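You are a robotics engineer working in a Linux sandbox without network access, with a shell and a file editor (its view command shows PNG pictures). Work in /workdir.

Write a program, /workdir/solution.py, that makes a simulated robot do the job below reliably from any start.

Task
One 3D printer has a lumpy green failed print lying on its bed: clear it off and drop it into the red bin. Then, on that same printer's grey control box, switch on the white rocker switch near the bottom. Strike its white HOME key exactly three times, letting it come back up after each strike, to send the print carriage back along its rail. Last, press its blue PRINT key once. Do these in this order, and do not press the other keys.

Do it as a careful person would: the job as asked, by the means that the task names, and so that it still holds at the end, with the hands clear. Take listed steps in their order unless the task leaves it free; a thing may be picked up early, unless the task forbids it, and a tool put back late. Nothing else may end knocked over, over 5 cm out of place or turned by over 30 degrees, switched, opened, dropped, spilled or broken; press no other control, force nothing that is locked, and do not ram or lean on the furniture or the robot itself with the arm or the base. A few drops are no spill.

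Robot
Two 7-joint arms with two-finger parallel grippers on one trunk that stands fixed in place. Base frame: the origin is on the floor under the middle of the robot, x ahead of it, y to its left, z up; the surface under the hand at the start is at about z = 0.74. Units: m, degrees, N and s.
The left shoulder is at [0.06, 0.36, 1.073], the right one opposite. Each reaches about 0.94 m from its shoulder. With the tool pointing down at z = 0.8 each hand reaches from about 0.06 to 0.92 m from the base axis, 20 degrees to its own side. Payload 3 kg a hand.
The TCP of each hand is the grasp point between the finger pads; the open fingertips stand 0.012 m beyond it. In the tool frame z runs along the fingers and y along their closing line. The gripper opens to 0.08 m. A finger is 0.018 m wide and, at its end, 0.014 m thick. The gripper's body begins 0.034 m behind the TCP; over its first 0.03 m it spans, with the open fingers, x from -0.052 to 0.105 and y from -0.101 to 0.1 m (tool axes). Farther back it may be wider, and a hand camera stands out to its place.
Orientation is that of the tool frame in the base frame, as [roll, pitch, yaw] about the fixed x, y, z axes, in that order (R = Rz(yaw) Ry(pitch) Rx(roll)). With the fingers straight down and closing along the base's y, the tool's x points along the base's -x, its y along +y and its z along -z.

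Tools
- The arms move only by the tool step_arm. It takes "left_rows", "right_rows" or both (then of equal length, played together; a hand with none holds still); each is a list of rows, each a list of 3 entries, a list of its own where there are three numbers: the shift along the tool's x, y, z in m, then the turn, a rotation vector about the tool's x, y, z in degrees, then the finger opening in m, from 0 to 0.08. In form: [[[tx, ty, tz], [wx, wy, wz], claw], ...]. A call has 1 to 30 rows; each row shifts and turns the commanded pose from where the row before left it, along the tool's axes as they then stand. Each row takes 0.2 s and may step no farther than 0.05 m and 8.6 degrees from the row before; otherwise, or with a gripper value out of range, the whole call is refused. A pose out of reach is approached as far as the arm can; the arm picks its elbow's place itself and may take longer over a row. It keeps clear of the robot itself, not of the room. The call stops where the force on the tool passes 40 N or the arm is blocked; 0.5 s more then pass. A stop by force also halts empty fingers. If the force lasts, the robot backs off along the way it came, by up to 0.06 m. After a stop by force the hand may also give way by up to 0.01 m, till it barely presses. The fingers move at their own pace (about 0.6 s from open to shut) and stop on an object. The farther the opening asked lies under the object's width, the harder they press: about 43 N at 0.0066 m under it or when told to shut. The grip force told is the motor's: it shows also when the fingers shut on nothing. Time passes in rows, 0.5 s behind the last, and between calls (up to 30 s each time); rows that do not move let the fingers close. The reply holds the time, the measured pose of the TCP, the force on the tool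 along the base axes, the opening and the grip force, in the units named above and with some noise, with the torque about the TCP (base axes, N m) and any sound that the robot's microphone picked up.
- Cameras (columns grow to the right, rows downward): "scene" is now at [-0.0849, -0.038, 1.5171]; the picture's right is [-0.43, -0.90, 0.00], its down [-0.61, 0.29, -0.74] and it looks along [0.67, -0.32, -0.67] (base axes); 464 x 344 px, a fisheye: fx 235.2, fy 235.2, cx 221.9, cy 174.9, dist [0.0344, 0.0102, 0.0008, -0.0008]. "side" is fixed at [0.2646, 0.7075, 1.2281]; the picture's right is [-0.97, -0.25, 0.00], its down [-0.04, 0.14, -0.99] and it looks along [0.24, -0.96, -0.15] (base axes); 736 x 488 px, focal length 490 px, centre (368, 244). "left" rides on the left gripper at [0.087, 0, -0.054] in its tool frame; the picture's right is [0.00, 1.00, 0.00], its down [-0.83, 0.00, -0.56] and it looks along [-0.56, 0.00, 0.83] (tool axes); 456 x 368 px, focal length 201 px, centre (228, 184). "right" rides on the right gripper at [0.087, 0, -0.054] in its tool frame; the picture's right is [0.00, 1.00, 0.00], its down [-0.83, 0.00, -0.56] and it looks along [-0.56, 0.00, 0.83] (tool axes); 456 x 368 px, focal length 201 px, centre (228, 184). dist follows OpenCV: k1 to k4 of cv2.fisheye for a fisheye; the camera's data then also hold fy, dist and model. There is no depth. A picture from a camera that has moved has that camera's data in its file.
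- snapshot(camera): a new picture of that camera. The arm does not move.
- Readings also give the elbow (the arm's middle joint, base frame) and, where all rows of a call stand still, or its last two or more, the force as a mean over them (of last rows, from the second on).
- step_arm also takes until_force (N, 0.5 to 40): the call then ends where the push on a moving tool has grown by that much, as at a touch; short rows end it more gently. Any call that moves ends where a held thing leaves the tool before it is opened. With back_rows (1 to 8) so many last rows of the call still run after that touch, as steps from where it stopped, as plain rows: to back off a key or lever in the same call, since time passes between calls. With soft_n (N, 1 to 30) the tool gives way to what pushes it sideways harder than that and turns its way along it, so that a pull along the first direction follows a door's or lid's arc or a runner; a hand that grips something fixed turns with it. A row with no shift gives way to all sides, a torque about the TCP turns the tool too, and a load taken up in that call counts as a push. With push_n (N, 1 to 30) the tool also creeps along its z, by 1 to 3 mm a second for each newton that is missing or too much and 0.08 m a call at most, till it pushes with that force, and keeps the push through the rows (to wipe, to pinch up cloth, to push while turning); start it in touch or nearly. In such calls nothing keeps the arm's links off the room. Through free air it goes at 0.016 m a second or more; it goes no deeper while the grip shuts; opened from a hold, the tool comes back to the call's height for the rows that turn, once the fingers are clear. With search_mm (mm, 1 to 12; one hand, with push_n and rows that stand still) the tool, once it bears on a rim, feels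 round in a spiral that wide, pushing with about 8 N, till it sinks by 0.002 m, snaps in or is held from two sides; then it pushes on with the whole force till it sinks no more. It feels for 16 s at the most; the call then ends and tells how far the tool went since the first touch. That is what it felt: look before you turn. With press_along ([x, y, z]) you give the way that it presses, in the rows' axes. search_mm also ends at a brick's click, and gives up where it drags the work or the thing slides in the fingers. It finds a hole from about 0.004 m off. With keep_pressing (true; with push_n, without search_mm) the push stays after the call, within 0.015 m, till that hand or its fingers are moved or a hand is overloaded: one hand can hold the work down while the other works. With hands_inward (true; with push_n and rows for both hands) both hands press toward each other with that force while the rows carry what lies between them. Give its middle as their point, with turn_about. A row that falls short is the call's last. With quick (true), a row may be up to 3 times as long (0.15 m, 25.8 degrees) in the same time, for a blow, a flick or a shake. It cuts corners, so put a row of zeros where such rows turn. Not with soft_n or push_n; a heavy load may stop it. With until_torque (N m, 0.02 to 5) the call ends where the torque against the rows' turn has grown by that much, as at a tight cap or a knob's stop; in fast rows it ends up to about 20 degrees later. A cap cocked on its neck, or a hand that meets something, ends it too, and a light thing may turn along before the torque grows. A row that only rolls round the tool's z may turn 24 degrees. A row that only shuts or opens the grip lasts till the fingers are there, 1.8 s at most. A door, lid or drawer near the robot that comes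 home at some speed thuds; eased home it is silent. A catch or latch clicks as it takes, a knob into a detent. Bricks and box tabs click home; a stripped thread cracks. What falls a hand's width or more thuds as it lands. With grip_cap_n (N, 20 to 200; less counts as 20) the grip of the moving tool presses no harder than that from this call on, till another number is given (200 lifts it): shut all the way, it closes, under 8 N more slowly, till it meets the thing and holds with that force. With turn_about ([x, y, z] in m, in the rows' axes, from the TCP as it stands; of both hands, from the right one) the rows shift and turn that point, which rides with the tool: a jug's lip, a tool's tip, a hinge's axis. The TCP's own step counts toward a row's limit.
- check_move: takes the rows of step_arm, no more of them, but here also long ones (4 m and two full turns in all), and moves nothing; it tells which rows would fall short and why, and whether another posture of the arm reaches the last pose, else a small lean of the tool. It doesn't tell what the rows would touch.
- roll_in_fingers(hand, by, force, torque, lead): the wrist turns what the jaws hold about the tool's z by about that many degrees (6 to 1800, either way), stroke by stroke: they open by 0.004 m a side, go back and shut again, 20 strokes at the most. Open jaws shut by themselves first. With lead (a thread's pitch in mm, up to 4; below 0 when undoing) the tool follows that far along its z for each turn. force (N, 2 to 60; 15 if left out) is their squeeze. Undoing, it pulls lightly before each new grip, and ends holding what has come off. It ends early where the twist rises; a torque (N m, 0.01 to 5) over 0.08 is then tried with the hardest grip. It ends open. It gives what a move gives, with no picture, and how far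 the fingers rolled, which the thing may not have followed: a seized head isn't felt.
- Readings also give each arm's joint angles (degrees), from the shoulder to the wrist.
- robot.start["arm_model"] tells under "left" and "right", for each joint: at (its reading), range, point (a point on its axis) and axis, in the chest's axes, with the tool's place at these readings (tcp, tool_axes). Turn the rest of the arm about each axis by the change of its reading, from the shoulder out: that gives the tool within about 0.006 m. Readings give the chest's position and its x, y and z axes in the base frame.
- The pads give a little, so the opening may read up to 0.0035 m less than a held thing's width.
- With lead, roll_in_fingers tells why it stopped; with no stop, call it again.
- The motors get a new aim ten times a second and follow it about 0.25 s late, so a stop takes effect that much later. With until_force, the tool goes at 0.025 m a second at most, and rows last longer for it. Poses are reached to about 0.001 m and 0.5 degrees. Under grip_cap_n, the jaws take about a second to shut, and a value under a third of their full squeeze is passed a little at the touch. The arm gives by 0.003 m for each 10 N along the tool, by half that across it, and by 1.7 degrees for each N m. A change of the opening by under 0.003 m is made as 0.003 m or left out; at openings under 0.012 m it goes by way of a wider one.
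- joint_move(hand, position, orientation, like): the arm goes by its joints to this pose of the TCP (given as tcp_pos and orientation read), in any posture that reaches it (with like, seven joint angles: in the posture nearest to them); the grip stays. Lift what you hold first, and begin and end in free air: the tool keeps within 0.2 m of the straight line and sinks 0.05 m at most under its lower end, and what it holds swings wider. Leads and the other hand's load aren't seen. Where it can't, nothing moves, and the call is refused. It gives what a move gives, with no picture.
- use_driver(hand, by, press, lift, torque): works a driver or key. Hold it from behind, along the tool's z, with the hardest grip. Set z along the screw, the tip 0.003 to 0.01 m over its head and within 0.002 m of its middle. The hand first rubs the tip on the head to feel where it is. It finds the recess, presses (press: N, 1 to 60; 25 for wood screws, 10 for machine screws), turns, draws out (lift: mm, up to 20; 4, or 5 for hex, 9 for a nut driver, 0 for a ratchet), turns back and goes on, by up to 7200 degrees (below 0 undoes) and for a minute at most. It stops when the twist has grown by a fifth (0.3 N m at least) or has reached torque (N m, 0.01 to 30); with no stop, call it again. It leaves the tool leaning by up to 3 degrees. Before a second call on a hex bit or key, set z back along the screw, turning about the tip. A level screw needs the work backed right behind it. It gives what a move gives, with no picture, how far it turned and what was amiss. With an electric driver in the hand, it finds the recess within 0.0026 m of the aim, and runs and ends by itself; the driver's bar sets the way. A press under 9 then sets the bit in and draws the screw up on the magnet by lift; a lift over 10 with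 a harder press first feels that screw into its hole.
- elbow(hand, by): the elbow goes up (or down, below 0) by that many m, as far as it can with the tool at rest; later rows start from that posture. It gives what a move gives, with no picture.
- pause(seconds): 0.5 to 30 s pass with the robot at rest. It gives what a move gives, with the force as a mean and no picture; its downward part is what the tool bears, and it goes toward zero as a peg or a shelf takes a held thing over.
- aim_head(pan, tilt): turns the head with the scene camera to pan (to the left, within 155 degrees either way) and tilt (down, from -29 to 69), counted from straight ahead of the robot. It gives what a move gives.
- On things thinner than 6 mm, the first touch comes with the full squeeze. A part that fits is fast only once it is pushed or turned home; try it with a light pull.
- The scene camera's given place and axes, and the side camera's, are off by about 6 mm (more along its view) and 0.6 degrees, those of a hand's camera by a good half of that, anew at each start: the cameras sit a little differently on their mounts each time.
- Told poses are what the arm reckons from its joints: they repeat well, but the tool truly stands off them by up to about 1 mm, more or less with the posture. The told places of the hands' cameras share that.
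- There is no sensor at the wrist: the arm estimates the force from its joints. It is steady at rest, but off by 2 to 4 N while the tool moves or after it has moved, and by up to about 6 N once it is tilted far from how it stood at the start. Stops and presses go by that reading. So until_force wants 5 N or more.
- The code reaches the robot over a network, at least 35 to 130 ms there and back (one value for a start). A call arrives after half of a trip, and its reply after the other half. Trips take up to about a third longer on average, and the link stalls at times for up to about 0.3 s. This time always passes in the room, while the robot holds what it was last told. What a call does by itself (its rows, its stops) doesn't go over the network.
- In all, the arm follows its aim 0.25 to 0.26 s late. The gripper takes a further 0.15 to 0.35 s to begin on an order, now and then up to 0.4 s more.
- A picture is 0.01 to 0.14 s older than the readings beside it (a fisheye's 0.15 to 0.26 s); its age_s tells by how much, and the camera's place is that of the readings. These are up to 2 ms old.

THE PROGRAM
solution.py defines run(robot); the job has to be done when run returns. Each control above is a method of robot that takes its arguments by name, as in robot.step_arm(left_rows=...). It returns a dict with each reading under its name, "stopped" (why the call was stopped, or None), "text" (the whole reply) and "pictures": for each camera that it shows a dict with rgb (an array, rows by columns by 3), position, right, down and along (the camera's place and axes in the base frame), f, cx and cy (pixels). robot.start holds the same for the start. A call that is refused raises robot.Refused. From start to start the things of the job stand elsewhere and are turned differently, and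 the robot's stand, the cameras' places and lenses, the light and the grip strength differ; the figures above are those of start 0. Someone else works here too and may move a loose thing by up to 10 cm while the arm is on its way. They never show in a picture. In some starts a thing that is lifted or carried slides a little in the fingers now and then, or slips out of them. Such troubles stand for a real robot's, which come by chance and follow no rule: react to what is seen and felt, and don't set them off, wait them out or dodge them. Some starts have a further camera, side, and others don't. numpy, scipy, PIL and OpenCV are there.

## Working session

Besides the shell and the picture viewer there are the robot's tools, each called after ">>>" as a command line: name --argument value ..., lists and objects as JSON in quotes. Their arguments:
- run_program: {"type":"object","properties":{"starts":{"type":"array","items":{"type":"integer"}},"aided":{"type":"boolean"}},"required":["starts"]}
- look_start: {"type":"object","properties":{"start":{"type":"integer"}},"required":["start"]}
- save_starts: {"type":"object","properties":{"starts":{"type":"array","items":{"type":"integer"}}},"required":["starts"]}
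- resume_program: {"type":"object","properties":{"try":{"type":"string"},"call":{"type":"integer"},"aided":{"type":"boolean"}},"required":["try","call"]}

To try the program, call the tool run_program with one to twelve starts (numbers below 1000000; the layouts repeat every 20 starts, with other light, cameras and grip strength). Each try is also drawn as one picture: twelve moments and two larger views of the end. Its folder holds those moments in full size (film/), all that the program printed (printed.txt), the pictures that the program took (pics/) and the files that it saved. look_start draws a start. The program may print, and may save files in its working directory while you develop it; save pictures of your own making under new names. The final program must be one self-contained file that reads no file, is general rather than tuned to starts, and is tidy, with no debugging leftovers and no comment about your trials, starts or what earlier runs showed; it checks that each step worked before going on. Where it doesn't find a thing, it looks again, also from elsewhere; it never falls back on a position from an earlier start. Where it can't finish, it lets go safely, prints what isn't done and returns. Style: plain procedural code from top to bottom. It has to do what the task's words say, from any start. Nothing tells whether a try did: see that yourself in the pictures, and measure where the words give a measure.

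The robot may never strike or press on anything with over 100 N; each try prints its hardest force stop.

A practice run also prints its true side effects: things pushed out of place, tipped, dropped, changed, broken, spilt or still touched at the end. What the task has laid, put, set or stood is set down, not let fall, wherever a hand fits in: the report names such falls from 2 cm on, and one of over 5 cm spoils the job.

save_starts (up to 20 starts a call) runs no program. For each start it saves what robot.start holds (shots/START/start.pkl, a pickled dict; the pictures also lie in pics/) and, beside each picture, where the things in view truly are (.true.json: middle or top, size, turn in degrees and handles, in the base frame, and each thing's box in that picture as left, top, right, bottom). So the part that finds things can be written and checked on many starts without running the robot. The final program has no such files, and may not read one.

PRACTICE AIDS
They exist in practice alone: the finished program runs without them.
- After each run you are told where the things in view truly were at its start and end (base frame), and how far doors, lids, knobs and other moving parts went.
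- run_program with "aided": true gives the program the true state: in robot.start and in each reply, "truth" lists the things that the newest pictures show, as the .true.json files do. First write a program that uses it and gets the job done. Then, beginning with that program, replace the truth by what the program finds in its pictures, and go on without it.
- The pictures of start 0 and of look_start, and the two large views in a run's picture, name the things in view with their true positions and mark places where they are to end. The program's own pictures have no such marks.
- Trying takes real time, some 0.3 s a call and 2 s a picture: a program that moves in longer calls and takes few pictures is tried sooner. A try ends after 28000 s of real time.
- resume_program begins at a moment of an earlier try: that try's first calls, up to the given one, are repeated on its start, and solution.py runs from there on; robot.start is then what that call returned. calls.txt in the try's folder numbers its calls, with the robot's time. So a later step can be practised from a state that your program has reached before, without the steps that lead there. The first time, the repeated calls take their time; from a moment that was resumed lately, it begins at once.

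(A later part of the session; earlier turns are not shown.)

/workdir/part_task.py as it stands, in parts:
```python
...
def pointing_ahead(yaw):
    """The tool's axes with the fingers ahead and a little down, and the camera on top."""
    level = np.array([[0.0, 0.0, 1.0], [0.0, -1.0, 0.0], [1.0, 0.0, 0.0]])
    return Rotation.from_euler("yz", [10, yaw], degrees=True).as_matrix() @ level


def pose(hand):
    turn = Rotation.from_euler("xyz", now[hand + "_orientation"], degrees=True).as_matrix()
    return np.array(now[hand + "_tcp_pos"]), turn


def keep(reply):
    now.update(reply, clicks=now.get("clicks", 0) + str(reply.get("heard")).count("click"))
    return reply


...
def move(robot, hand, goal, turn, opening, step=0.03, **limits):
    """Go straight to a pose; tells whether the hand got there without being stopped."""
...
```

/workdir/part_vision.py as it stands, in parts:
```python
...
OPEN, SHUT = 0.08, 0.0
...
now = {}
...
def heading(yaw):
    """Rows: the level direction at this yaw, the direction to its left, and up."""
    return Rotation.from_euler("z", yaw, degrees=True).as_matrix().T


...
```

View /workdir/v/a.png

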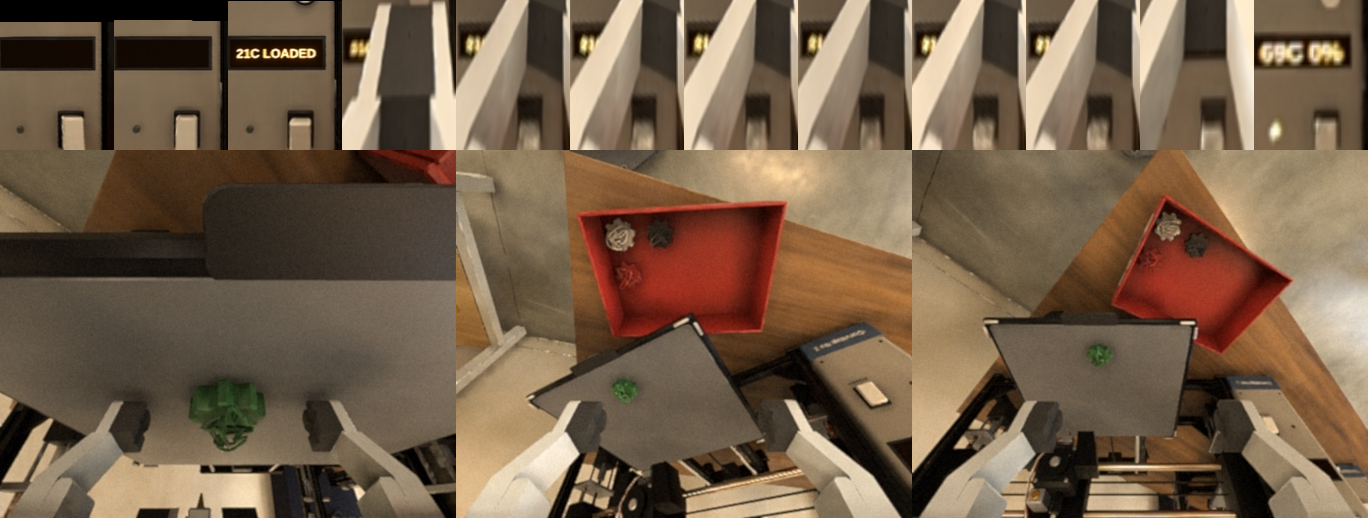

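>>> run_program --starts '[20500,31705,42906,53107,64308,75509,86711,97913,108104,219317,320519,431712]'

```text
start 20500: the program ran to its end; ended at 138 s after 96 calls; force stops 0; side effects: none; picture: runs/025_start20500/film.png
truly, at the start (base frame, m): failed print middle [0.604, -0.2, 0.848], turned -45.0 degrees; failed bin middle [0.439, -0.1, 0.77], turned -47.0 degrees; near printer power switch middle [0.701, 0.052, 0.875], turned to -7.0 degrees (shut -7.0, open 7.0); near printer home button middle [0.703, 0.048, 1.1], slid to -0.0 (shut 0.0, open 0.003); near printer print button middle [0.703, 0.048, 1.15], slid to -0.0 (shut 0.0, open 0.003); printed knob middle [0.765, 0.088, 1.224], turned -70.0 degrees; near printer load button middle [0.703, 0.048, 1.05], slid to -0.0 (shut 0.0, open 0.003); near printer guide tube middle [0.814, -0.367, 1.101]
truly, at the end (base frame, m): failed print middle [0.427, -0.101, 0.755], turned -57.0 degrees; failed bin middle [0.439, -0.1, 0.77], turned -47.0 degrees; near printer power switch middle [0.701, 0.052, 0.875], turned to 7.0 degrees (shut -7.0, open 7.0); near printer home button middle [0.703, 0.048, 1.1], slid to -0.0 (shut 0.0, open 0.003); near printer print button middle [0.703, 0.048, 1.15], slid to -0.0 (shut 0.0, open 0.003); near printer load button middle [0.703, 0.048, 1.05], slid to -0.0 (shut 0.0, open 0.003); near printer heat button middle [0.703, 0.048, 1.0], slid to -0.0 (shut 0.0, open 0.003); printed knob middle [0.765, 0.088, 1.224], turned -70.0 degrees; near printer print head middle [0.755, -0.116, 0.933], slid to -0.0001 (shut 0.0, open 0.3); near printer guide tube middle [0.804, -0.264, 1.102]; build sheet middle [0.652, -0.257, 0.835], turned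 -91.0 degrees; near printer bed middle [0.661, -0.257, 0.825], slid to 0.001 (shut -0.01, open 0.2); near printer gantry middle [0.778, -0.259, 0.945], slid to -0.0002 (shut 0.0, open 0.2); failed print middle [0.384, -0.082, 0.755], turned -40.0 degrees; failed print middle [0.379, -0.156, 0.755], turned -45.0 degrees
truly, parts that move: near printer power switch turns from -7 (shut) to 7 (open) degrees: -7 at the start, -7 to 7 on the way, 7 at the end; near printer home button slides from 0 (shut) to 3 (open) mm: -0 at the start, -0 to -0 on the way, -0 at the end; near printer print button slides from 0 (shut) to 3 (open) mm: -0 at the start, -0 to -0 on the way, -0 at the end; near printer load button slides from 0 (shut) to 3 (open) mm: -0 at the start, -0 to -0 on the way, -0 at the end; near printer heat button slides from 0 (shut) to 3 (open) mm: -0 at the start, -0 to -0 on the way, -0 at the end; near printer bed slides from -10 (shut) to 200 (open) mm: -0 at the start, -0 to 189.8 on the way, 1 at the end; near printer gantry slides from 0 (shut) to 200 (open) mm: -0 at the start, -10 to -0 on the way, -0.2 at the end; near printer print head slides from 0 (shut) to 300 (open) mm: 200 at the start, -29.2 to 200 on the way, -0.1 at the end
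Done: put the green print into the red bin
Done: switch the printer on
Done: strike HOME three times
Done: press PRINT

start 31705: the program ran to its end; ended at 145 s after 98 calls; force stops 0; side effects: none; picture: runs/025_start31705/film.png
truly, at the start (base frame, m): failed print middle [0.569, -0.094, 0.848], turned -45.0 degrees; failed bin middle [0.457, 0.024, 0.77], turned -45.0 degrees; near printer power switch middle [0.666, 0.158, 0.875], turned to -7.0 degrees (shut -7.0, open 7.0); near printer home button middle [0.668, 0.154, 1.1], slid to -0.0 (shut 0.0, open 0.003); near printer print button middle [0.668, 0.154, 1.15], slid to -0.0 (shut 0.0, open 0.003); printed knob middle [0.732, 0.192, 1.224], turned -70.0 degrees; near printer load button middle [0.668, 0.154, 1.05], slid to -0.0 (shut 0.0, open 0.003); near printer guide tube middle [0.778, -0.261, 1.101]; near printer heat button middle [0.668, 0.154, 1.0], slid to -0.0 (shut 0.0, open 0.003)
truly, at the end (base frame, m): failed print middle [0.477, 0.078, 0.755], turned -126.0 degrees; failed bin middle [0.457, 0.024, 0.77], turned -45.0 degrees; near printer power switch middle [0.666, 0.158, 0.875], turned to 7.0 degrees (shut -7.0, open 7.0); near printer home button middle [0.668, 0.154, 1.1], slid to -0.0 (shut 0.0, open 0.003); near printer print button middle [0.668, 0.154, 1.15], slid to -0.0 (shut 0.0, open 0.003); near printer load button middle [0.668, 0.154, 1.05], slid to -0.0 (shut 0.0, open 0.003); near printer heat button middle [0.668, 0.154, 1.0], slid to -0.0 (shut 0.0, open 0.003); printed knob middle [0.732, 0.192, 1.224], turned -70.0 degrees; near printer print head middle [0.72, -0.01, 0.933], slid to -0.0001 (shut 0.0, open 0.3); near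 printer guide tube middle [0.769, -0.158, 1.102]; build sheet middle [0.617, -0.15, 0.835], turned -91.0 degrees; failed print middle [0.401, 0.039, 0.755], turned -38.0 degrees; near printer gantry middle [0.742, -0.152, 0.945], slid to -0.0002 (shut 0.0, open 0.2); near printer bed middle [0.625, -0.151, 0.825], slid to 0.001 (shut -0.01, open 0.2); failed print middle [0.363, 0.002, 0.755], turned -48.0 degrees; failed print middle [0.4, -0.036, 0.755], turned -42.0 degrees
truly, parts that move: near printer power switch turns from -7 (shut) to 7 (open) degrees: -7 at the start, -7 to 7 on the way, 7 at the end; near printer home button slides from 0 (shut) to 3 (open) mm: -0 at the start, -0 to -0 on the way, -0 at the end; near printer print button slides from 0 (shut) to 3 (open) mm: -0 at the start, -0 to -0 on the way, -0 at the end; near printer load button slides from 0 (shut) to 3 (open) mm: -0 at the start, -0 to -0 on the way, -0 at the end; near printer heat button slides from 0 (shut) to 3 (open) mm: -0 at the start, -0 to -0 on the way, -0 at the end; near printer bed slides from -10 (shut) to 200 (open) mm: -0 at the start, -0 to 189.8 on the way, 1 at the end; near printer gantry slides from 0 (shut) to 200 (open) mm: -0 at the start, -13.3 to -0 on the way, -0.2 at the end; near printer print head slides from 0 (shut) to 300 (open) mm: 200 at the start, -29.2 to 200 on the way, -0.1 at the end
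Done: put the green print into the red bin
Done: switch the printer on
Done: strike HOME three times
Done: press PRINT

start 42906: the program ran to its end; ended at 139 s after 96 calls; force stops 0; side effects: none; picture: runs/025_start42906/film.png
truly, at the start (base frame, m): failed print middle [0.569, -0.165, 0.848], turned -45.0 degrees; failed bin middle [0.457, -0.046, 0.77], turned -45.0 degrees; near printer power switch middle [0.666, 0.087, 0.875], turned to -7.0 degrees (shut -7.0, open 7.0); near printer home button middle [0.668, 0.083, 1.1], slid to -0.0 (shut 0.0, open 0.003); near printer print button middle [0.668, 0.083, 1.15], slid to -0.0 (shut 0.0, open 0.003); near printer guide tube middle [0.778, -0.332, 1.101]; near printer load button middle [0.668, 0.083, 1.05], slid to -0.0 (shut 0.0, open 0.003); printed knob middle [0.776, 0.125, 1.224], turned -71.0 degrees; near printer heat button middle [0.668, 0.083, 1.0], slid to -0.0 (shut 0.0, open 0.003); near printer gantry middle [0.742, -0.223, 0.945], slid to -0.0 (shut 0.0, open 0.2)
truly, at the end (base frame, m): failed print middle [0.451, 0.026, 0.755], turned -81.0 degrees; failed bin middle [0.457, -0.046, 0.77], turned -45.0 degrees; near printer power switch middle [0.666, 0.087, 0.875], turned to 7.0 degrees (shut -7.0, open 7.0); near printer home button middle [0.668, 0.083, 1.1], slid to -0.0 (shut 0.0, open 0.003); near printer print button middle [0.668, 0.083, 1.15], slid to -0.0 (shut 0.0, open 0.003); near printer load button middle [0.668, 0.083, 1.05], slid to -0.0 (shut 0.0, open 0.003); near printer heat button middle [0.668, 0.083, 1.0], slid to -0.0 (shut 0.0, open 0.003); printed knob middle [0.776, 0.125, 1.224], turned -71.0 degrees; near printer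 guide tube middle [0.769, -0.228, 1.102]; near printer print head middle [0.72, -0.08, 0.933], slid to -0.0001 (shut 0.0, open 0.3); build sheet middle [0.617, -0.221, 0.835], turned -91.0 degrees; near printer gantry middle [0.742, -0.223, 0.945], slid to -0.0002 (shut 0.0, open 0.2); near printer bed middle [0.625, -0.221, 0.825], slid to 0.001 (shut -0.01, open 0.2); failed print middle [0.401, -0.032, 0.755], turned -38.0 degrees; failed print middle [0.363, -0.069, 0.755], turned -48.0 degrees; failed print middle [0.4, -0.106, 0.755], turned -42.0 degrees
truly, parts that move: near printer power switch turns from -7 (shut) to 7 (open) degrees: -7 at the start, -7 to 7 on the way, 7 at the end; near printer home button slides from 0 (shut) to 3 (open) mm: -0 at the start, -0 to -0 on the way, -0 at the end; near printer print button slides from 0 (shut) to 3 (open) mm: -0 at the start, -0 to -0 on the way, -0 at the end; near printer load button slides from 0 (shut) to 3 (open) mm: -0 at the start, -0 to -0 on the way, -0 at the end; near printer heat button slides from 0 (shut) to 3 (open) mm: -0 at the start, -0 to -0 on the way, -0 at the end; near printer gantry slides from 0 (shut) to 200 (open) mm: -0 at the start, -19.8 to -0 on the way, -0.2 at the end; near printer bed slides from -10 (shut) to 200 (open) mm: -0 at the start, -0 to 189.8 on the way, 1 at the end; near printer print head slides from 0 (shut) to 300 (open) mm: 200 at the start, -28.8 to 200 on the way, -0.1 at the end
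Done: put the green print into the red bin
Done: switch the printer on
Done: strike HOME three times
Done: press PRINT

start 53107: the program ran to its end; ended at 153 s after 104 calls; force stops 0; side effects: none; picture: runs/025_start53107/film.png
truly, at the start (base frame, m): failed print middle [0.604, -0.129, 0.848], turned -45.0 degrees; failed bin middle [0.492, -0.011, 0.77], turned -45.0 degrees; near printer power switch middle [0.701, 0.123, 0.875], turned to -7.0 degrees (shut -7.0, open 7.0); near printer home button middle [0.703, 0.119, 1.1], slid to -0.0 (shut 0.0, open 0.003); near printer print button middle [0.703, 0.119, 1.15], slid to -0.0 (shut 0.0, open 0.003); printed knob middle [0.764, 0.16, 1.224], turned -70.0 degrees; near printer load button middle [0.703, 0.119, 1.05], slid to -0.0 (shut 0.0, open 0.003); near printer heat button middle [0.703, 0.119, 1.0], slid to -0.0 (shut 0.0, open 0.003)
truly, at the end (base frame, m): failed print middle [0.49, 0.061, 0.755], turned -115.0 degrees; failed bin middle [0.492, -0.011, 0.77], turned -45.0 degrees; near printer power switch middle [0.701, 0.123, 0.875], turned to 7.0 degrees (shut -7.0, open 7.0); near printer home button middle [0.703, 0.119, 1.1], slid to -0.0 (shut 0.0, open 0.003); near printer print button middle [0.703, 0.119, 1.15], slid to -0.0 (shut 0.0, open 0.003); near printer load button middle [0.703, 0.119, 1.05], slid to -0.0 (shut 0.0, open 0.003); near printer heat button middle [0.703, 0.119, 1.0], slid to -0.0 (shut 0.0, open 0.003); printed knob middle [0.764, 0.16, 1.224], turned -70.0 degrees; near printer print head middle [0.755, -0.045, 0.933], slid to -0.0001 (shut 0.0, open 0.3); near printer guide tube middle [0.804, -0.193, 1.102]; failed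 print middle [0.437, 0.003, 0.755], turned -38.0 degrees; build sheet middle [0.652, -0.186, 0.835], turned -90.0 degrees; near printer bed middle [0.661, -0.186, 0.825], slid to 0.001 (shut -0.01, open 0.2); failed print middle [0.398, -0.033, 0.755], turned -48.0 degrees; near printer gantry middle [0.778, -0.188, 0.945], slid to -0.0002 (shut 0.0, open 0.2); failed print middle [0.436, -0.071, 0.755], turned -42.0 degrees
truly, parts that move: near printer power switch turns from -7 (shut) to 7 (open) degrees: -7 at the start, -7 to 7 on the way, 7 at the end; near printer home button slides from 0 (shut) to 3 (open) mm: -0 at the start, -0 to -0 on the way, -0 at the end; near printer print button slides from 0 (shut) to 3 (open) mm: -0 at the start, -0 to -0 on the way, -0 at the end; near printer load button slides from 0 (shut) to 3 (open) mm: -0 at the start, -0 to -0 on the way, -0 at the end; near printer heat button slides from 0 (shut) to 3 (open) mm: -0 at the start, -0 to -0 on the way, -0 at the end; near printer bed slides from -10 (shut) to 200 (open) mm: -0 at the start, -0 to 189.8 on the way, 1 at the end; near printer gantry slides from 0 (shut) to 200 (open) mm: -0 at the start, -10.3 to -0 on the way, -0.2 at the end; near printer print head slides from 0 (shut) to 300 (open) mm: 200 at the start, -29.2 to 200 on the way, -0.1 at the end
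Done: put the green print into the red bin
Done: switch the printer on
Done: strike HOME three times
Done: press PRINT

start 64308: the program ran to its end; ended at 145 s after 96 calls; force stops 0; side effects: none; picture: runs/025_start64308/film.png
truly, at the start (base frame, m): failed print middle [0.569, -0.164, 0.848], turned -45.0 degrees; failed bin middle [0.457, -0.046, 0.77], turned -45.0 degrees; near printer power switch middle [0.666, 0.088, 0.875], turned to -7.0 degrees (shut -7.0, open 7.0); near printer home button middle [0.667, 0.084, 1.1], slid to -0.0 (shut 0.0, open 0.003); near printer print button middle [0.667, 0.084, 1.15], slid to -0.0 (shut 0.0, open 0.003); near printer guide tube middle [0.778, -0.332, 1.101]; printed knob middle [0.731, 0.122, 1.224], turned -70.0 degrees; filament coil middle [0.89, -0.408, 1.126], turned -90.0 degrees; near printer load button middle [0.667, 0.084, 1.05], slid to -0.0 (shut 0.0, open 0.003); near printer gantry middle [0.742, -0.223, 0.945], slid to -0.0 (shut 0.0, open 0.2); near printer print head middle [0.718, -0.28, 0.933], slid to 0.2 (shut 0.0, open 0.3); near printer cable loom middle [0.857, -0.153, 1.005]; near printer heat button middle [0.667, 0.084, 1.0], slid to -0.0 (shut 0.0, open 0.003)
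truly, at the end (base frame, m): failed print middle [0.461, 0.019, 0.755], turned -93.0 degrees; failed bin middle [0.457, -0.046, 0.77], turned -45.0 degrees; near printer power switch middle [0.666, 0.088, 0.875], turned to 7.0 degrees (shut -7.0, open 7.0); near printer home button middle [0.667, 0.084, 1.1], slid to -0.0 (shut 0.0, open 0.003); near printer print button middle [0.667, 0.084, 1.15], slid to -0.0 (shut 0.0, open 0.003); near printer load button middle [0.667, 0.084, 1.05], slid to -0.0 (shut 0.0, open 0.003); near printer heat button middle [0.667, 0.084, 1.0], slid to -0.0 (shut 0.0, open 0.003); printed knob middle [0.731, 0.122, 1.224], turned -70.0 degrees; near printer guide tube middle [0.769, -0.228, 1.102]; near printer print head middle [0.72, -0.08, 0.933], slid to -0.0001 (shut 0.0, open 0.3); build sheet middle [0.617, -0.221, 0.835], turned -90.0 degrees; near printer gantry middle [0.742, -0.223, 0.945], slid to -0.0002 (shut 0.0, open 0.2); near printer bed middle [0.625, -0.221, 0.825], slid to 0.001 (shut -0.01, open 0.2); failed print middle [0.401, -0.032, 0.755], turned -38.0 degrees; failed print middle [0.363, -0.069, 0.755], turned -48.0 degrees; failed print middle [0.401, -0.106, 0.755], turned -42.0 degrees
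truly, parts that move: near printer power switch turns from -7 (shut) to 7 (open) degrees: -7 at the start, -7 to 7 on the way, 7 at the end; near printer home button slides from 0 (shut) to 3 (open) mm: -0 at the start, -0 to -0 on the way, -0 at the end; near printer print button slides from 0 (shut) to 3 (open) mm: -0 at the start, -0 to -0 on the way, -0 at the end; near printer load button slides from 0 (shut) to 3 (open) mm: -0 at the start, -0 to -0 on the way, -0 at the end; near printer gantry slides from 0 (shut) to 200 (open) mm: -0 at the start, -6.2 to -0 on the way, -0.2 at the end; near printer print head slides from 0 (shut) to 300 (open) mm: 200 at the start, -29.2 to 200 on the way, -0.1 at the end; near printer heat button slides from 0 (shut) to 3 (open) mm: -0 at the start, -0 to -0 on the way, -0 at the end; near printer bed slides from -10 (shut) to 200 (open) mm: -0 at the start, -0 to 189.8 on the way, 1 at the end
Done: put the green print into the red bin
Done: switch the printer on
Done: strike HOME three times
Done: press PRINT

start 75509: the program ran to its end; ended at 144 s after 96 calls; force stops 0; side effects: none; picture: runs/025_start75509/film.png
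truly, at the start (base frame, m): failed print middle [0.569, -0.094, 0.848], turned -45.0 degrees; failed bin middle [0.457, 0.024, 0.77], turned -45.0 degrees; near printer power switch middle [0.666, 0.158, 0.875], turned to -7.0 degrees (shut -7.0, open 7.0); near printer home button middle [0.668, 0.154, 1.1], slid to -0.0 (shut 0.0, open 0.003); near printer print button middle [0.668, 0.154, 1.15], slid to -0.0 (shut 0.0, open 0.003); printed knob middle [0.782, 0.202, 1.224], turned -71.0 degrees; near printer guide tube middle [0.778, -0.261, 1.101]; near printer load button middle [0.668, 0.154, 1.05], slid to -0.0 (shut 0.0, open 0.003); near printer heat button middle [0.668, 0.154, 1.0], slid to -0.0 (shut 0.0, open 0.003)
truly, at the end (base frame, m): failed print middle [0.449, 0.099, 0.755], turned -94.0 degrees; failed bin middle [0.457, 0.024, 0.77], turned -45.0 degrees; near printer power switch middle [0.666, 0.158, 0.875], turned to 7.0 degrees (shut -7.0, open 7.0); near printer home button middle [0.668, 0.154, 1.1], slid to -0.0 (shut 0.0, open 0.003); near printer print button middle [0.668, 0.154, 1.15], slid to -0.0 (shut 0.0, open 0.003); near printer load button middle [0.668, 0.154, 1.05], slid to -0.0 (shut 0.0, open 0.003); near printer heat button middle [0.668, 0.154, 1.0], slid to -0.0 (shut 0.0, open 0.003); printed knob middle [0.782, 0.202, 1.224], turned -71.0 degrees; near printer print head middle [0.72, -0.01, 0.933], slid to -0.0001 (shut 0.0, open 0.3); near printer guide tube middle [0.769, -0.158, 1.102]; failed print middle [0.401, 0.039, 0.755], turned -38.0 degrees; build sheet middle [0.617, -0.15, 0.835], turned -91.0 degrees; near printer bed middle [0.625, -0.151, 0.825], slid to 0.001 (shut -0.01, open 0.2);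 near printer gantry middle [0.742, -0.152, 0.945], slid to -0.0002 (shut 0.0, open 0.2); failed print middle [0.363, 0.002, 0.755], turned -48.0 degrees; failed print middle [0.4, -0.036, 0.755], turned -42.0 degrees
truly, parts that move: near printer power switch turns from -7 (shut) to 7 (open) degrees: -7 at the start, -7 to 7 on the way, 7 at the end; near printer home button slides from 0 (shut) to 3 (open) mm: -0 at the start, -0 to -0 on the way, -0 at the end; near printer print button slides from 0 (shut) to 3 (open) mm: -0 at the start, -0 to -0 on the way, -0 at the end; near printer load button slides from 0 (shut) to 3 (open) mm: -0 at the start, -0 to -0 on the way, -0 at the end; near printer heat button slides from 0 (shut) to 3 (open) mm: -0 at the start, -0 to -0 on the way, -0 at the end; near printer bed slides from -10 (shut) to 200 (open) mm: -0 at the start, -0 to 189.8 on the way, 1 at the end; near printer gantry slides from 0 (shut) to 200 (open) mm: -0 at the start, -10.6 to -0 on the way, -0.2 at the end; near printer print head slides from 0 (shut) to 300 (open) mm: 200 at the start, -29.2 to 200 on the way, -0.1 at the end
Done: put the green print into the red bin
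Done: switch the printer on
Done: strike HOME three times
Done: press PRINT

start 86711: the program ran to its end; ended at 147 s after 96 calls; force stops 0; side effects: none; picture: runs/025_start86711/film.png
truly, at the start (base frame, m): failed print middle [0.604, -0.059, 0.848], turned -45.0 degrees; failed bin middle [0.474, 0.095, 0.77], turned -46.0 degrees; near printer power switch middle [0.701, 0.193, 0.875], turned to -7.0 degrees (shut -7.0, open 7.0); near printer home button middle [0.703, 0.189, 1.1], slid to -0.0 (shut 0.0, open 0.003); near printer print button middle [0.703, 0.189, 1.15], slid to -0.0 (shut 0.0, open 0.003); printed knob middle [0.758, 0.236, 1.224], turned -70.0 degrees; near printer load button middle [0.703, 0.189, 1.05], slid to -0.0 (shut 0.0, open 0.003); near printer guide tube middle [0.814, -0.226, 1.101]
truly, at the end (base frame, m): failed print middle [0.498, 0.129, 0.755], turned -123.0 degrees; failed bin middle [0.474, 0.095, 0.77], turned -46.0 degrees; near printer power switch middle [0.701, 0.193, 0.875], turned to 7.0 degrees (shut -7.0, open 7.0); near printer home button middle [0.703, 0.189, 1.1], slid to -0.0 (shut 0.0, open 0.003); near printer print button middle [0.703, 0.189, 1.15], slid to -0.0 (shut 0.0, open 0.003); near printer load button middle [0.703, 0.189, 1.05], slid to -0.0 (shut 0.0, open 0.003); near printer heat button middle [0.703, 0.189, 1.0], slid to -0.0 (shut 0.0, open 0.003); printed knob middle [0.758, 0.236, 1.224], turned -70.0 degrees; near printer print head middle [0.755, 0.026, 0.933], slid to -0.0001 (shut 0.0, open 0.3); failed print middle [0.418, 0.111, 0.755], turned -39.0 degrees; failed print middle [0.379, 0.075, 0.755], turned -49.0 degrees; failed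 print middle [0.415, 0.037, 0.755], turned -43.0 degrees; near printer guide tube middle [0.804, -0.122, 1.102]; build sheet middle [0.652, -0.115, 0.835], turned -91.0 degrees
truly, parts that move: near printer power switch turns from -7 (shut) to 7 (open) degrees: -7 at the start, -7 to 7 on the way, 7 at the end; near printer home button slides from 0 (shut) to 3 (open) mm: -0 at the start, -0 to -0 on the way, -0 at the end; near printer print button slides from 0 (shut) to 3 (open) mm: -0 at the start, -0 to -0 on the way, -0 at the end; near printer load button slides from 0 (shut) to 3 (open) mm: -0 at the start, -0 to -0 on the way, -0 at the end; near printer bed slides from -10 (shut) to 200 (open) mm: -0 at the start, -0 to 189.8 on the way, 1 at the end; near printer gantry slides from 0 (shut) to 200 (open) mm: -0 at the start, -14.5 to -0 on the way, -0.2 at the end; near printer print head slides from 0 (shut) to 300 (open) mm: 200 at the start, -29.2 to 200 on the way, -0.1 at the end; near printer heat button slides from 0 (shut) to 3 (open) mm: -0 at the start, -0 to -0 on the way, -0 at the end
Done: put the green print into the red bin
Done: switch the printer on
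Done: strike HOME three times
Done: press PRINT

start 97913: the program ran to its end; ended at 152 s after 100 calls; force stops 0; side effects: none; picture: runs/025_start97913/film.png
truly, at the start (base frame, m): failed print middle [0.604, -0.2, 0.848], turned -45.0 degrees; failed bin middle [0.492, -0.082, 0.77], turned -45.0 degrees; near printer power switch middle [0.701, 0.052, 0.875], turned to -7.0 degrees (shut -7.0, open 7.0); near printer home button middle [0.703, 0.048, 1.1], slid to -0.0 (shut 0.0, open 0.003); near printer print button middle [0.703, 0.048, 1.15], slid to -0.0 (shut 0.0, open 0.003); printed knob middle [0.772, 0.05, 1.224], turned -71.0 degrees; near printer load button middle [0.703, 0.048, 1.05], slid to -0.0 (shut 0.0, open 0.003); near printer heat button middle [0.703, 0.048, 1.0], slid to -0.0 (shut 0.0, open 0.003); near printer guide tube middle [0.814, -0.367, 1.101]
truly, at the end (base frame, m): failed print middle [0.484, -0.013, 0.755], turned -83.0 degrees; failed bin middle [0.492, -0.082, 0.77], turned -45.0 degrees; near printer power switch middle [0.701, 0.052, 0.875], turned to 7.0 degrees (shut -7.0, open 7.0); near printer home button middle [0.703, 0.048, 1.1], slid to -0.0 (shut 0.0, open 0.003); near printer print button middle [0.703, 0.048, 1.15], slid to -0.0 (shut 0.0, open 0.003); near printer load button middle [0.703, 0.048, 1.05], slid to -0.0 (shut 0.0, open 0.003); near printer heat button middle [0.703, 0.048, 1.0], slid to -0.0 (shut 0.0, open 0.003); printed knob middle [0.772, 0.05, 1.224], turned -71.0 degrees; near printer print head middle [0.755, -0.116, 0.933], slid to -0.0001 (shut 0.0, open 0.3); near printer guide tube middle [0.804, -0.264, 1.102]; build sheet middle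 [0.652, -0.257, 0.835], turned -90.0 degrees; near printer bed middle [0.661, -0.257, 0.825], slid to 0.001 (shut -0.01, open 0.2); failed print middle [0.437, -0.067, 0.755], turned -38.0 degrees; near printer gantry middle [0.778, -0.259, 0.945], slid to -0.0002 (shut 0.0, open 0.2); failed print middle [0.398, -0.104, 0.755], turned -48.0 degrees; failed print middle [0.436, -0.142, 0.755], turned -42.0 degrees
truly, parts that move: near printer power switch turns from -7 (shut) to 7 (open) degrees: -7 at the start, -7 to 7 on the way, 7 at the end; near printer home button slides from 0 (shut) to 3 (open) mm: -0 at the start, -0 to -0 on the way, -0 at the end; near printer print button slides from 0 (shut) to 3 (open) mm: -0 at the start, -0 to -0 on the way, -0 at the end; near printer load button slides from 0 (shut) to 3 (open) mm: -0 at the start, -0 to -0 on the way, -0 at the end; near printer heat button slides from 0 (shut) to 3 (open) mm: -0 at the start, -0 to -0 on the way, -0 at the end; near printer bed slides from -10 (shut) to 200 (open) mm: -0 at the start, -0 to 189.8 on the way, 1 at the end; near printer print head slides from 0 (shut) to 300 (open) mm: 200 at the start, -29.2 to 200 on the way, -0.1 at the end; near printer gantry slides from 0 (shut) to 200 (open) mm: -0 at the start, -14.2 to -0 on the way, -0.2 at the end
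Done: put the green print into the red bin
Done: switch the printer on
Done: strike HOME three times
Done: press PRINT

start 108104: the program ran to its end; ended at 139 s after 98 calls; force stops 0; side effects: none; picture: runs/025_start108104/film.png
truly, at the start (base frame, m): failed print middle [0.569, -0.165, 0.848], turned -45.0 degrees; failed bin middle [0.406, -0.107, 0.77], turned -8.0 degrees; near printer power switch middle [0.666, 0.087, 0.875], turned to -7.0 degrees (shut -7.0, open 7.0); near printer home button middle [0.668, 0.083, 1.1], slid to -0.0 (shut 0.0, open 0.003); near printer print button middle [0.668, 0.083, 1.15], slid to -0.0 (shut 0.0, open 0.003); printed knob middle [0.738, 0.087, 1.224], turned -71.0 degrees; near printer load button middle [0.668, 0.083, 1.05], slid to -0.0 (shut 0.0, open 0.003); near printer guide tube middle [0.778, -0.332, 1.101]; near printer heat button middle [0.668, 0.083, 1.0], slid to -0.0 (shut 0.0, open 0.003)
truly, at the end (base frame, m): failed print middle [0.385, -0.065, 0.755], turned -49.0 degrees; failed bin middle [0.406, -0.107, 0.77], turned -8.0 degrees; near printer power switch middle [0.666, 0.087, 0.875], turned to 7.0 degrees (shut -7.0, open 7.0); near printer home button middle [0.668, 0.083, 1.1], slid to -0.0 (shut 0.0, open 0.003); near printer print button middle [0.668, 0.083, 1.15], slid to -0.0 (shut 0.0, open 0.003); near printer load button middle [0.668, 0.083, 1.05], slid to -0.0 (shut 0.0, open 0.003); near printer heat button middle [0.668, 0.083, 1.0], slid to -0.0 (shut 0.0, open 0.003); printed knob middle [0.738, 0.087, 1.224], turned -71.0 degrees; near printer guide tube middle [0.769, -0.228, 1.102]; near printer print head middle [0.72,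 -0.08, 0.933], slid to -0.0001 (shut 0.0, open 0.3); build sheet middle [0.617, -0.221, 0.835], turned -91.0 degrees; near printer gantry middle [0.742, -0.223, 0.945], slid to -0.0002 (shut 0.0, open 0.2); near printer bed middle [0.625, -0.221, 0.825], slid to 0.001 (shut -0.01, open 0.2); failed print middle [0.395, -0.189, 0.755], turned -5.0 degrees; failed print middle [0.343, -0.181, 0.755], turned -11.0 degrees; failed print middle [0.352, -0.129, 0.755], turned -1.0 degrees
truly, parts that move: near printer power switch turns from -7 (shut) to 7 (open) degrees: -7 at the start, -7 to 7 on the way, 7 at the end; near printer home button slides from 0 (shut) to 3 (open) mm: -0 at the start, -0 to -0 on the way, -0 at the end; near printer print button slides from 0 (shut) to 3 (open) mm: -0 at the start, -0 to -0 on the way, -0 at the end; near printer load button slides from 0 (shut) to 3 (open) mm: -0 at the start, -0 to -0 on the way, -0 at the end; near printer heat button slides from 0 (shut) to 3 (open) mm: -0 at the start, -0 to -0 on the way, -0 at the end; near printer bed slides from -10 (shut) to 200 (open) mm: -0 at the start, -0 to 189.8 on the way, 1 at the end; near printer gantry slides from 0 (shut) to 200 (open) mm: -0 at the start, -9.8 to -0 on the way, -0.2 at the end; near printer print head slides from 0 (shut) to 300 (open) mm: 200 at the start, -29.2 to 200 on the way, -0.1 at the end
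Done: put the green print into the red bin
Done: switch the printer on
Done: strike HOME three times
Done: press PRINT

start 219317: the program ran to its end; ended at 151 s after 102 calls; force stops 0; side effects: none; picture: runs/025_start219317/film.png
truly, at the start (base frame, m): failed print middle [0.569, -0.165, 0.848], turned -45.0 degrees; failed bin middle [0.42, -0.083, 0.77], turned -12.0 degrees; near printer power switch middle [0.666, 0.087, 0.875], turned to -7.0 degrees (shut -7.0, open 7.0); near printer home button middle [0.668, 0.083, 1.1], slid to -0.0 (shut 0.0, open 0.003); near printer print button middle [0.668, 0.083, 1.15], slid to -0.0 (shut 0.0, open 0.003); printed knob middle [0.78, 0.129, 1.224], turned -71.0 degrees; near printer load button middle [0.668, 0.083, 1.05], slid to -0.0 (shut 0.0, open 0.003)
truly, at the end (base frame, m): failed print middle [0.403, -0.037, 0.755], turned -69.0 degrees; failed bin middle [0.42, -0.083, 0.77], turned -12.0 degrees; near printer power switch middle [0.666, 0.087, 0.875], turned to 7.0 degrees (shut -7.0, open 7.0); near printer home button middle [0.668, 0.083, 1.1], slid to -0.0 (shut 0.0, open 0.003); near printer print button middle [0.668, 0.083, 1.15], slid to -0.0 (shut 0.0, open 0.003); near printer load button middle [0.668, 0.083, 1.05], slid to -0.0 (shut 0.0, open 0.003); near printer heat button middle [0.668, 0.083, 1.0], slid to -0.0 (shut 0.0, open 0.003); printed knob middle [0.78, 0.129, 1.224], turned -71.0 degrees; near printer guide tube middle [0.769, -0.228, 1.102]; near printer print head middle [0.72, -0.08, 0.933], slid to -0.0001 (shut 0.0, open 0.3); build sheet middle [0.617, -0.221, 0.835], turned -91.0 degrees; near printer gantry middle [0.742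, -0.223, 0.945], slid to -0.0002 (shut 0.0, open 0.2); near printer bed middle [0.625, -0.221, 0.825], slid to 0.001 (shut -0.01, open 0.2); failed print middle [0.404, -0.164, 0.755], turned -9.0 degrees; failed print middle [0.352, -0.153, 0.755], turned -14.0 degrees; failed print middle [0.365, -0.101, 0.755], turned -5.0 degrees
truly, parts that move: near printer power switch turns from -7 (shut) to 7 (open) degrees: -7 at the start, -7 to 7 on the way, 7 at the end; near printer home button slides from 0 (shut) to 3 (open) mm: -0 at the start, -0 to -0 on the way, -0 at the end; near printer print button slides from 0 (shut) to 3 (open) mm: -0 at the start, -0 to -0 on the way, -0 at the end; near printer load button slides from 0 (shut) to 3 (open) mm: -0 at the start, -0 to -0 on the way, -0 at the end; near printer heat button slides from 0 (shut) to 3 (open) mm: -0 at the start, -0 to -0 on the way, -0 at the end; near printer bed slides from -10 (shut) to 200 (open) mm: -0 at the start, -0 to 189.8 on the way, 1 at the end; near printer gantry slides from 0 (shut) to 200 (open) mm: -0 at the start, -17.4 to -0 on the way, -0.2 at the end; near printer print head slides from 0 (shut) to 300 (open) mm: 200 at the start, -29.2 to 200 on the way, -0.1 at the end
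Done: put the green print into the red bin
Done: switch the printer on
Done: strike HOME three times
Done: press PRINT

start 320519: the program ran to its end; ended at 142 s after 96 calls; force stops 0; side effects: none; picture: runs/025_start320519/film.png
truly, at the start (base frame, m): failed print middle [0.604, -0.129, 0.848], turned -45.0 degrees; failed bin middle [0.529, 0.023, 0.77], turned -51.0 degrees; near printer power switch middle [0.701, 0.123, 0.875], turned to -7.0 degrees (shut -7.0, open 7.0); near printer home button middle [0.703, 0.119, 1.1], slid to -0.0 (shut 0.0, open 0.003); near printer print button middle [0.703, 0.119, 1.15], slid to -0.0 (shut 0.0, open 0.003); printed knob middle [0.797, 0.147, 1.224], turned -70.0 degrees; near printer load button middle [0.703, 0.119, 1.05], slid to -0.0 (shut 0.0, open 0.003); near printer heat button middle [0.703, 0.119, 1.0], slid to -0.0 (shut 0.0, open 0.003)
truly, at the end (base frame, m): failed print middle [0.554, 0.066, 0.755], turned -133.0 degrees; failed bin middle [0.529, 0.023, 0.77], turned -51.0 degrees; near printer power switch middle [0.701, 0.123, 0.875], turned to 7.0 degrees (shut -7.0, open 7.0); near printer home button middle [0.703, 0.119, 1.1], slid to -0.0 (shut 0.0, open 0.003); near printer print button middle [0.703, 0.119, 1.15], slid to -0.0 (shut 0.0, open 0.003); near printer load button middle [0.703, 0.119, 1.05], slid to -0.0 (shut 0.0, open 0.003); near printer heat button middle [0.703, 0.119, 1.0], slid to -0.0 (shut 0.0, open 0.003); printed knob middle [0.797, 0.147, 1.224], turned -70.0 degrees; near printer print head middle [0.755, -0.045, 0.933], slid to -0.0001 (shut 0.0, open 0.3); failed print middle [0.475, 0.044, 0.755], turned -44.0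 degrees; near printer guide tube middle [0.804, -0.193, 1.102]; failed print middle [0.432, 0.012, 0.755], turned -54.0 degrees; build sheet middle [0.652, -0.186, 0.835], turned -91.0 degrees; failed print middle [0.465, -0.029, 0.755], turned -49.0 degrees; near printer bed middle [0.661, -0.186, 0.825], slid to 0.001 (shut -0.01, open 0.2); near printer gantry middle [0.778, -0.188, 0.945], slid to -0.0002 (shut 0.0, open 0.2)
truly, parts that move: near printer power switch turns from -7 (shut) to 7 (open) degrees: -7 at the start, -7 to 7 on the way, 7 at the end; near printer home button slides from 0 (shut) to 3 (open) mm: -0 at the start, -0 to -0 on the way, -0 at the end; near printer print button slides from 0 (shut) to 3 (open) mm: -0 at the start, -0 to -0 on the way, -0 at the end; near printer load button slides from 0 (shut) to 3 (open) mm: -0 at the start, -0 to -0 on the way, -0 at the end; near printer heat button slides from 0 (shut) to 3 (open) mm: -0 at the start, -0 to -0 on the way, -0 at the end; near printer bed slides from -10 (shut) to 200 (open) mm: -0 at the start, -0 to 78.4 on the way, 1 at the end; near printer gantry slides from 0 (shut) to 200 (open) mm: -0 at the start, -1.1 to -0 on the way, -0.2 at the end; near printer print head slides from 0 (shut) to 300 (open) mm: 200 at the start, -29.2 to 200 on the way, -0.1 at the end
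Done: put the green print into the red bin
Done: switch the printer on
Done: strike HOME three times
Done: press PRINT

start 431712: the program ran to its end; ended at 138 s after 90 calls; force stops 0; side effects: none; picture: runs/025_start431712/film.png
truly, at the start (base frame, m): failed print middle [0.604, -0.059, 0.848], turned -45.0 degrees; failed bin middle [0.478, 0.048, 0.77], turned -28.0 degrees; near printer power switch middle [0.701, 0.193, 0.875], turned to -7.0 degrees (shut -7.0, open 7.0); near printer home button middle [0.703, 0.189, 1.1], slid to -0.0 (shut 0.0, open 0.003); near printer print button middle [0.703, 0.189, 1.15], slid to -0.0 (shut 0.0, open 0.003); printed knob middle [0.813, 0.233, 1.224], turned -71.0 degrees; near printer load button middle [0.703, 0.189, 1.05], slid to -0.0 (shut 0.0, open 0.003); near printer guide tube middle [0.814, -0.226, 1.101]
truly, at the end (base frame, m): failed print middle [0.463, 0.107, 0.755], turned -78.0 degrees; failed bin middle [0.478, 0.048, 0.77], turned -28.0 degrees; near printer power switch middle [0.701, 0.193, 0.875], turned to 7.0 degrees (shut -7.0, open 7.0); near printer home button middle [0.703, 0.189, 1.1], slid to -0.0 (shut 0.0, open 0.003); near printer print button middle [0.703, 0.189, 1.15], slid to -0.0 (shut 0.0, open 0.003); near printer load button middle [0.703, 0.189, 1.05], slid to -0.0 (shut 0.0, open 0.003); near printer heat button middle [0.703, 0.189, 1.0], slid to -0.0 (shut 0.0, open 0.003); printed knob middle [0.813, 0.233, 1.224], turned -71.0 degrees; near printer print head middle [0.755, 0.026, 0.933], slid to -0.0001 (shut 0.0, open 0.3); near printer guide tube middle [0.804, -0.122, 1.102]; near printer cable loom middle [0.91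, 0.025, 0.993]; near printer gantry middle [0.778, -0.117, 0.945], slid to -0.0002 (shut 0.0, open 0.2); failed print middle [0.42, 0.045, 0.755], turned -21.0 degrees; build sheet middle [0.652, -0.115, 0.835], turned -91.0 degrees; near printer bed middle [0.661, -0.115, 0.825], slid to 0.001 (shut -0.01, open 0.2); failed print middle [0.441, -0.026, 0.755], turned -25.0 degrees
truly, parts that move: near printer power switch turns from -7 (shut) to 7 (open) degrees: -7 at the start, -7 to 7 on the way, 7 at the end; near printer home button slides from 0 (shut) to 3 (open) mm: -0 at the start, -0 to -0 on the way, -0 at the end; near printer print button slides from 0 (shut) to 3 (open) mm: -0 at the start, -0 to -0 on the way, -0 at the end; near printer load button slides from 0 (shut) to 3 (open) mm: -0 at the start, -0 to -0 on the way, -0 at the end; near printer bed slides from -10 (shut) to 200 (open) mm: -0 at the start, -0 to 189.8 on the way, 1 at the end; near printer gantry slides from 0 (shut) to 200 (open) mm: -0 at the start, -19.8 to -0 on the way, -0.2 at the end; near printer heat button slides from 0 (shut) to 3 (open) mm: -0 at the start, -0 to -0 on the way, -0 at the end; near printer print head slides from 0 (shut) to 300 (open) mm: 200 at the start, -29.2 to 200 on the way, -0.1 at the end
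Done: put the green print into the red bin
Done: switch the printer on
Stopped, because the HOME key clicked 4 times. Not done: strike HOME three times; press PRINT.
```

```bash
cd /workdir && sed -n 56,92p runs/025_start431712/calls.txt | tr '\n' ';'; echo; for d in runs/024_* runs/025_*; do echo -n "$(basename $d):$(awk '/pause/{ if (prev!="snapshot") n++ } {prev=$4} END{print n}' $d/calls.txt) "; done
```

```text
56 67.5 s snapshot;57 69.7 s step_arm;58 72.3 s step_arm;59 77.0 s step_arm;60 78.0 s step_arm;61 79.2 s step_arm;62 79.3 s snapshot;63 81.4 s step_arm;64 81.5 s snapshot;65 82.7 s step_arm;66 84.7 s step_arm;67 89.9 s step_arm;68 90.9 s step_arm;69 96.5 s pause;70 96.6 s snapshot;71 98.7 s pause;72 98.8 s snapshot;73 99.7 s step_arm;74 101.8 s step_arm;75 107.1 s step_arm;76 108.1 s step_arm;77 113.7 s pause;78 113.8 s snapshot;79 115.9 s pause;80 116.0 s snapshot;81 116.8 s step_arm;82 118.8 s step_arm;83 124.2 s step_arm;84 125.2 s step_arm;85 130.8 s pause;86 130.9 s snapshot;87 133.1 s pause;88 133.2 s snapshot;89 135.8 s step_arm;90 138.4 s step_arm;
024_start1002:3 024_start10919:3 024_start11003:3 024_start12101:3 024_start2104:3 024_start3210:3 024_start4312:4 024_start5414:3 024_start6515:3 024_start7616:3 024_start8717:3 024_start9818:3 025_start108104:3 025_start20500:3 025_start219317:3 025_start31705:3 025_start320519:3 025_start42906:3 025_start431712:3 025_start53107:3 025_start64308:3 025_start75509:3 025_start86711:3 025_start97913:3 
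```

```bash
cd /workdir && cat > exp1.py <<'E'

def run(robot):
    keep(robot.start)
    p0,t0=pose("left"); print(p0, now["left_orientation"], now["left_joint angles"])
    yaw=-0.6
    turn, inward = pointing_ahead(yaw - 10), heading(yaw)[0]
    s="";D=[]
    for i in range(150):
        if i: move(robot,"left",p0-0.012*inward,turn,SHUT,0.008); move(robot,"left",p0+0.003*inward,turn,SHUT,0.003)
        f0=now["left_contact_force"]; q0=pose("left")[0]; o0=now["left_orientation"]
        rows = [[(turn.T @ inward * step).round(4).tolist(), [0, 0, 0], SHUT] for step in [0.0007] * 29 + [-0.01]]
        b=now["clicks"]; keep(robot.step_arm(left_rows=rows, until_force=6, back_rows=1)); c=now["clicks"]-b
        d=(pose("left")[0]-p0)*1000
        s+=str(c);D.append(d)
        if c!=1 or i<2: print(i,c,d.round(1),f0,now["left_contact_force"],o0,now["left_orientation"],[l for l in now["text"].split("\n") if "touch" in l],now["stopped"])
    print(s); print(np.percentile(D,[0,5,50,95,100],axis=0).T.round(1))
E
cat part_vision.py part_task.py exp1.py > solution.py
```

```text
(no output)
```

>>> resume_program --try "025_start431712" --call 82 --aided true

```text
start 431712: the program ran to its end; ended at 1236 s after 448 calls; force stops 0; side effects: none; picture: runs/026_start431712/film.png
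truly, at the start (base frame, m): failed print middle [0.604, -0.059, 0.848], turned -45.0 degrees; failed bin middle [0.478, 0.048, 0.77], turned -28.0 degrees; near printer power switch middle [0.701, 0.193, 0.875], turned to -7.0 degrees (shut -7.0, open 7.0); near printer home button middle [0.703, 0.189, 1.1], slid to -0.0 (shut 0.0, open 0.003); near printer print button middle [0.703, 0.189, 1.15], slid to -0.0 (shut 0.0, open 0.003); printed knob middle [0.813, 0.233, 1.224], turned -71.0 degrees; near printer load button middle [0.703, 0.189, 1.05], slid to -0.0 (shut 0.0, open 0.003); near printer guide tube middle [0.814, -0.226, 1.101]
truly, at the end (base frame, m): failed print middle [0.463, 0.107, 0.755], turned -78.0 degrees; failed bin middle [0.478, 0.048, 0.77], turned -28.0 degrees; near printer power switch middle [0.701, 0.193, 0.875], turned to 7.0 degrees (shut -7.0, open 7.0); near printer home button middle [0.703, 0.189, 1.1], slid to -0.0 (shut 0.0, open 0.003); near printer print button middle [0.703, 0.189, 1.15], slid to -0.0 (shut 0.0, open 0.003); near printer load button middle [0.703, 0.189, 1.05], slid to -0.0 (shut 0.0, open 0.003); near printer heat button middle [0.703, 0.189, 1.0], slid to -0.0 (shut 0.0, open 0.003); printed knob middle [0.813, 0.233, 1.224], turned -71.0 degrees; near printer print head middle [0.756, 0.055, 0.925], slid to -0.0292 (shut 0.0, open 0.3); near printer cable loom middle [0.909, 0.036, 0.99]; near printer guide tube middle [0.803, -0.107, 1.104]; near printer gantry middle [0.778, -0.117, 0.936], slid to -0.0086 (shut 0.0, open 0.2); build sheet middle [0.843, -0.117, 0.835], turned -91.0 degrees; near printer bed middle [0.849, -0.117, 0.825], slid to 0.1898 (shut -0.01, open 0.2); failed print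 middle [0.42, 0.045, 0.755], turned -21.0 degrees
truly, parts that move: near printer power switch turns from -7 (shut) to 7 (open) degrees: -7 at the start, -7 to 7 on the way, 7 at the end; near printer home button slides from 0 (shut) to 3 (open) mm: -0 at the start, -0 to -0 on the way, -0 at the end; near printer print button slides from 0 (shut) to 3 (open) mm: -0 at the start, -0 to -0 on the way, -0 at the end; near printer load button slides from 0 (shut) to 3 (open) mm: -0 at the start, -0 to -0 on the way, -0 at the end; near printer bed slides from -10 (shut) to 200 (open) mm: -0 at the start, -0 to 189.8 on the way, 189.8 at the end; near printer gantry slides from 0 (shut) to 200 (open) mm: -0 at the start, -19.8 to -0 on the way, -8.6 at the end; near printer heat button slides from 0 (shut) to 3 (open) mm: -0 at the start, -0 to -0 on the way, -0 at the end; near printer print head slides from 0 (shut) to 300 (open) mm: 200 at the start, -29.2 to 200 on the way, -29.2 at the end
[0.6752 0.1801 1.0952] [179.4, -80.2, -10.3] [116.3, -14.8, -98.2, 126.3, -162.6, 31.9, -28.2]
0 1 [2.5 0.4 0. ] [1.3, -0.1, -1.8] [2.1, 1.3, -2.6] [179.4, -80.2, -10.3] [179.4, -80.2, -10.2] ['a touch in row 20; it went on from row 30'] None
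1 1 [ 2.2 -0.3  0.3] [0.0, -0.7, -0.6] [-0.5, 0.7, -1.5] [179.1, -80.3, -9.9] [178.9, -80.3, -9.6] ['a touch in row 16; it went on from row 30'] None
111111111111111111111111111111111111111111111111111111111111111111111111111111111111111111111111111111111111111111111111111111111111111111111111111111
[[ 1.6  1.8  2.7  3.5  3.7]
 [-1.3 -0.9  0.   0.9  1.2]
 [-0.7 -0.6  0.   0.6  1. ]]
```

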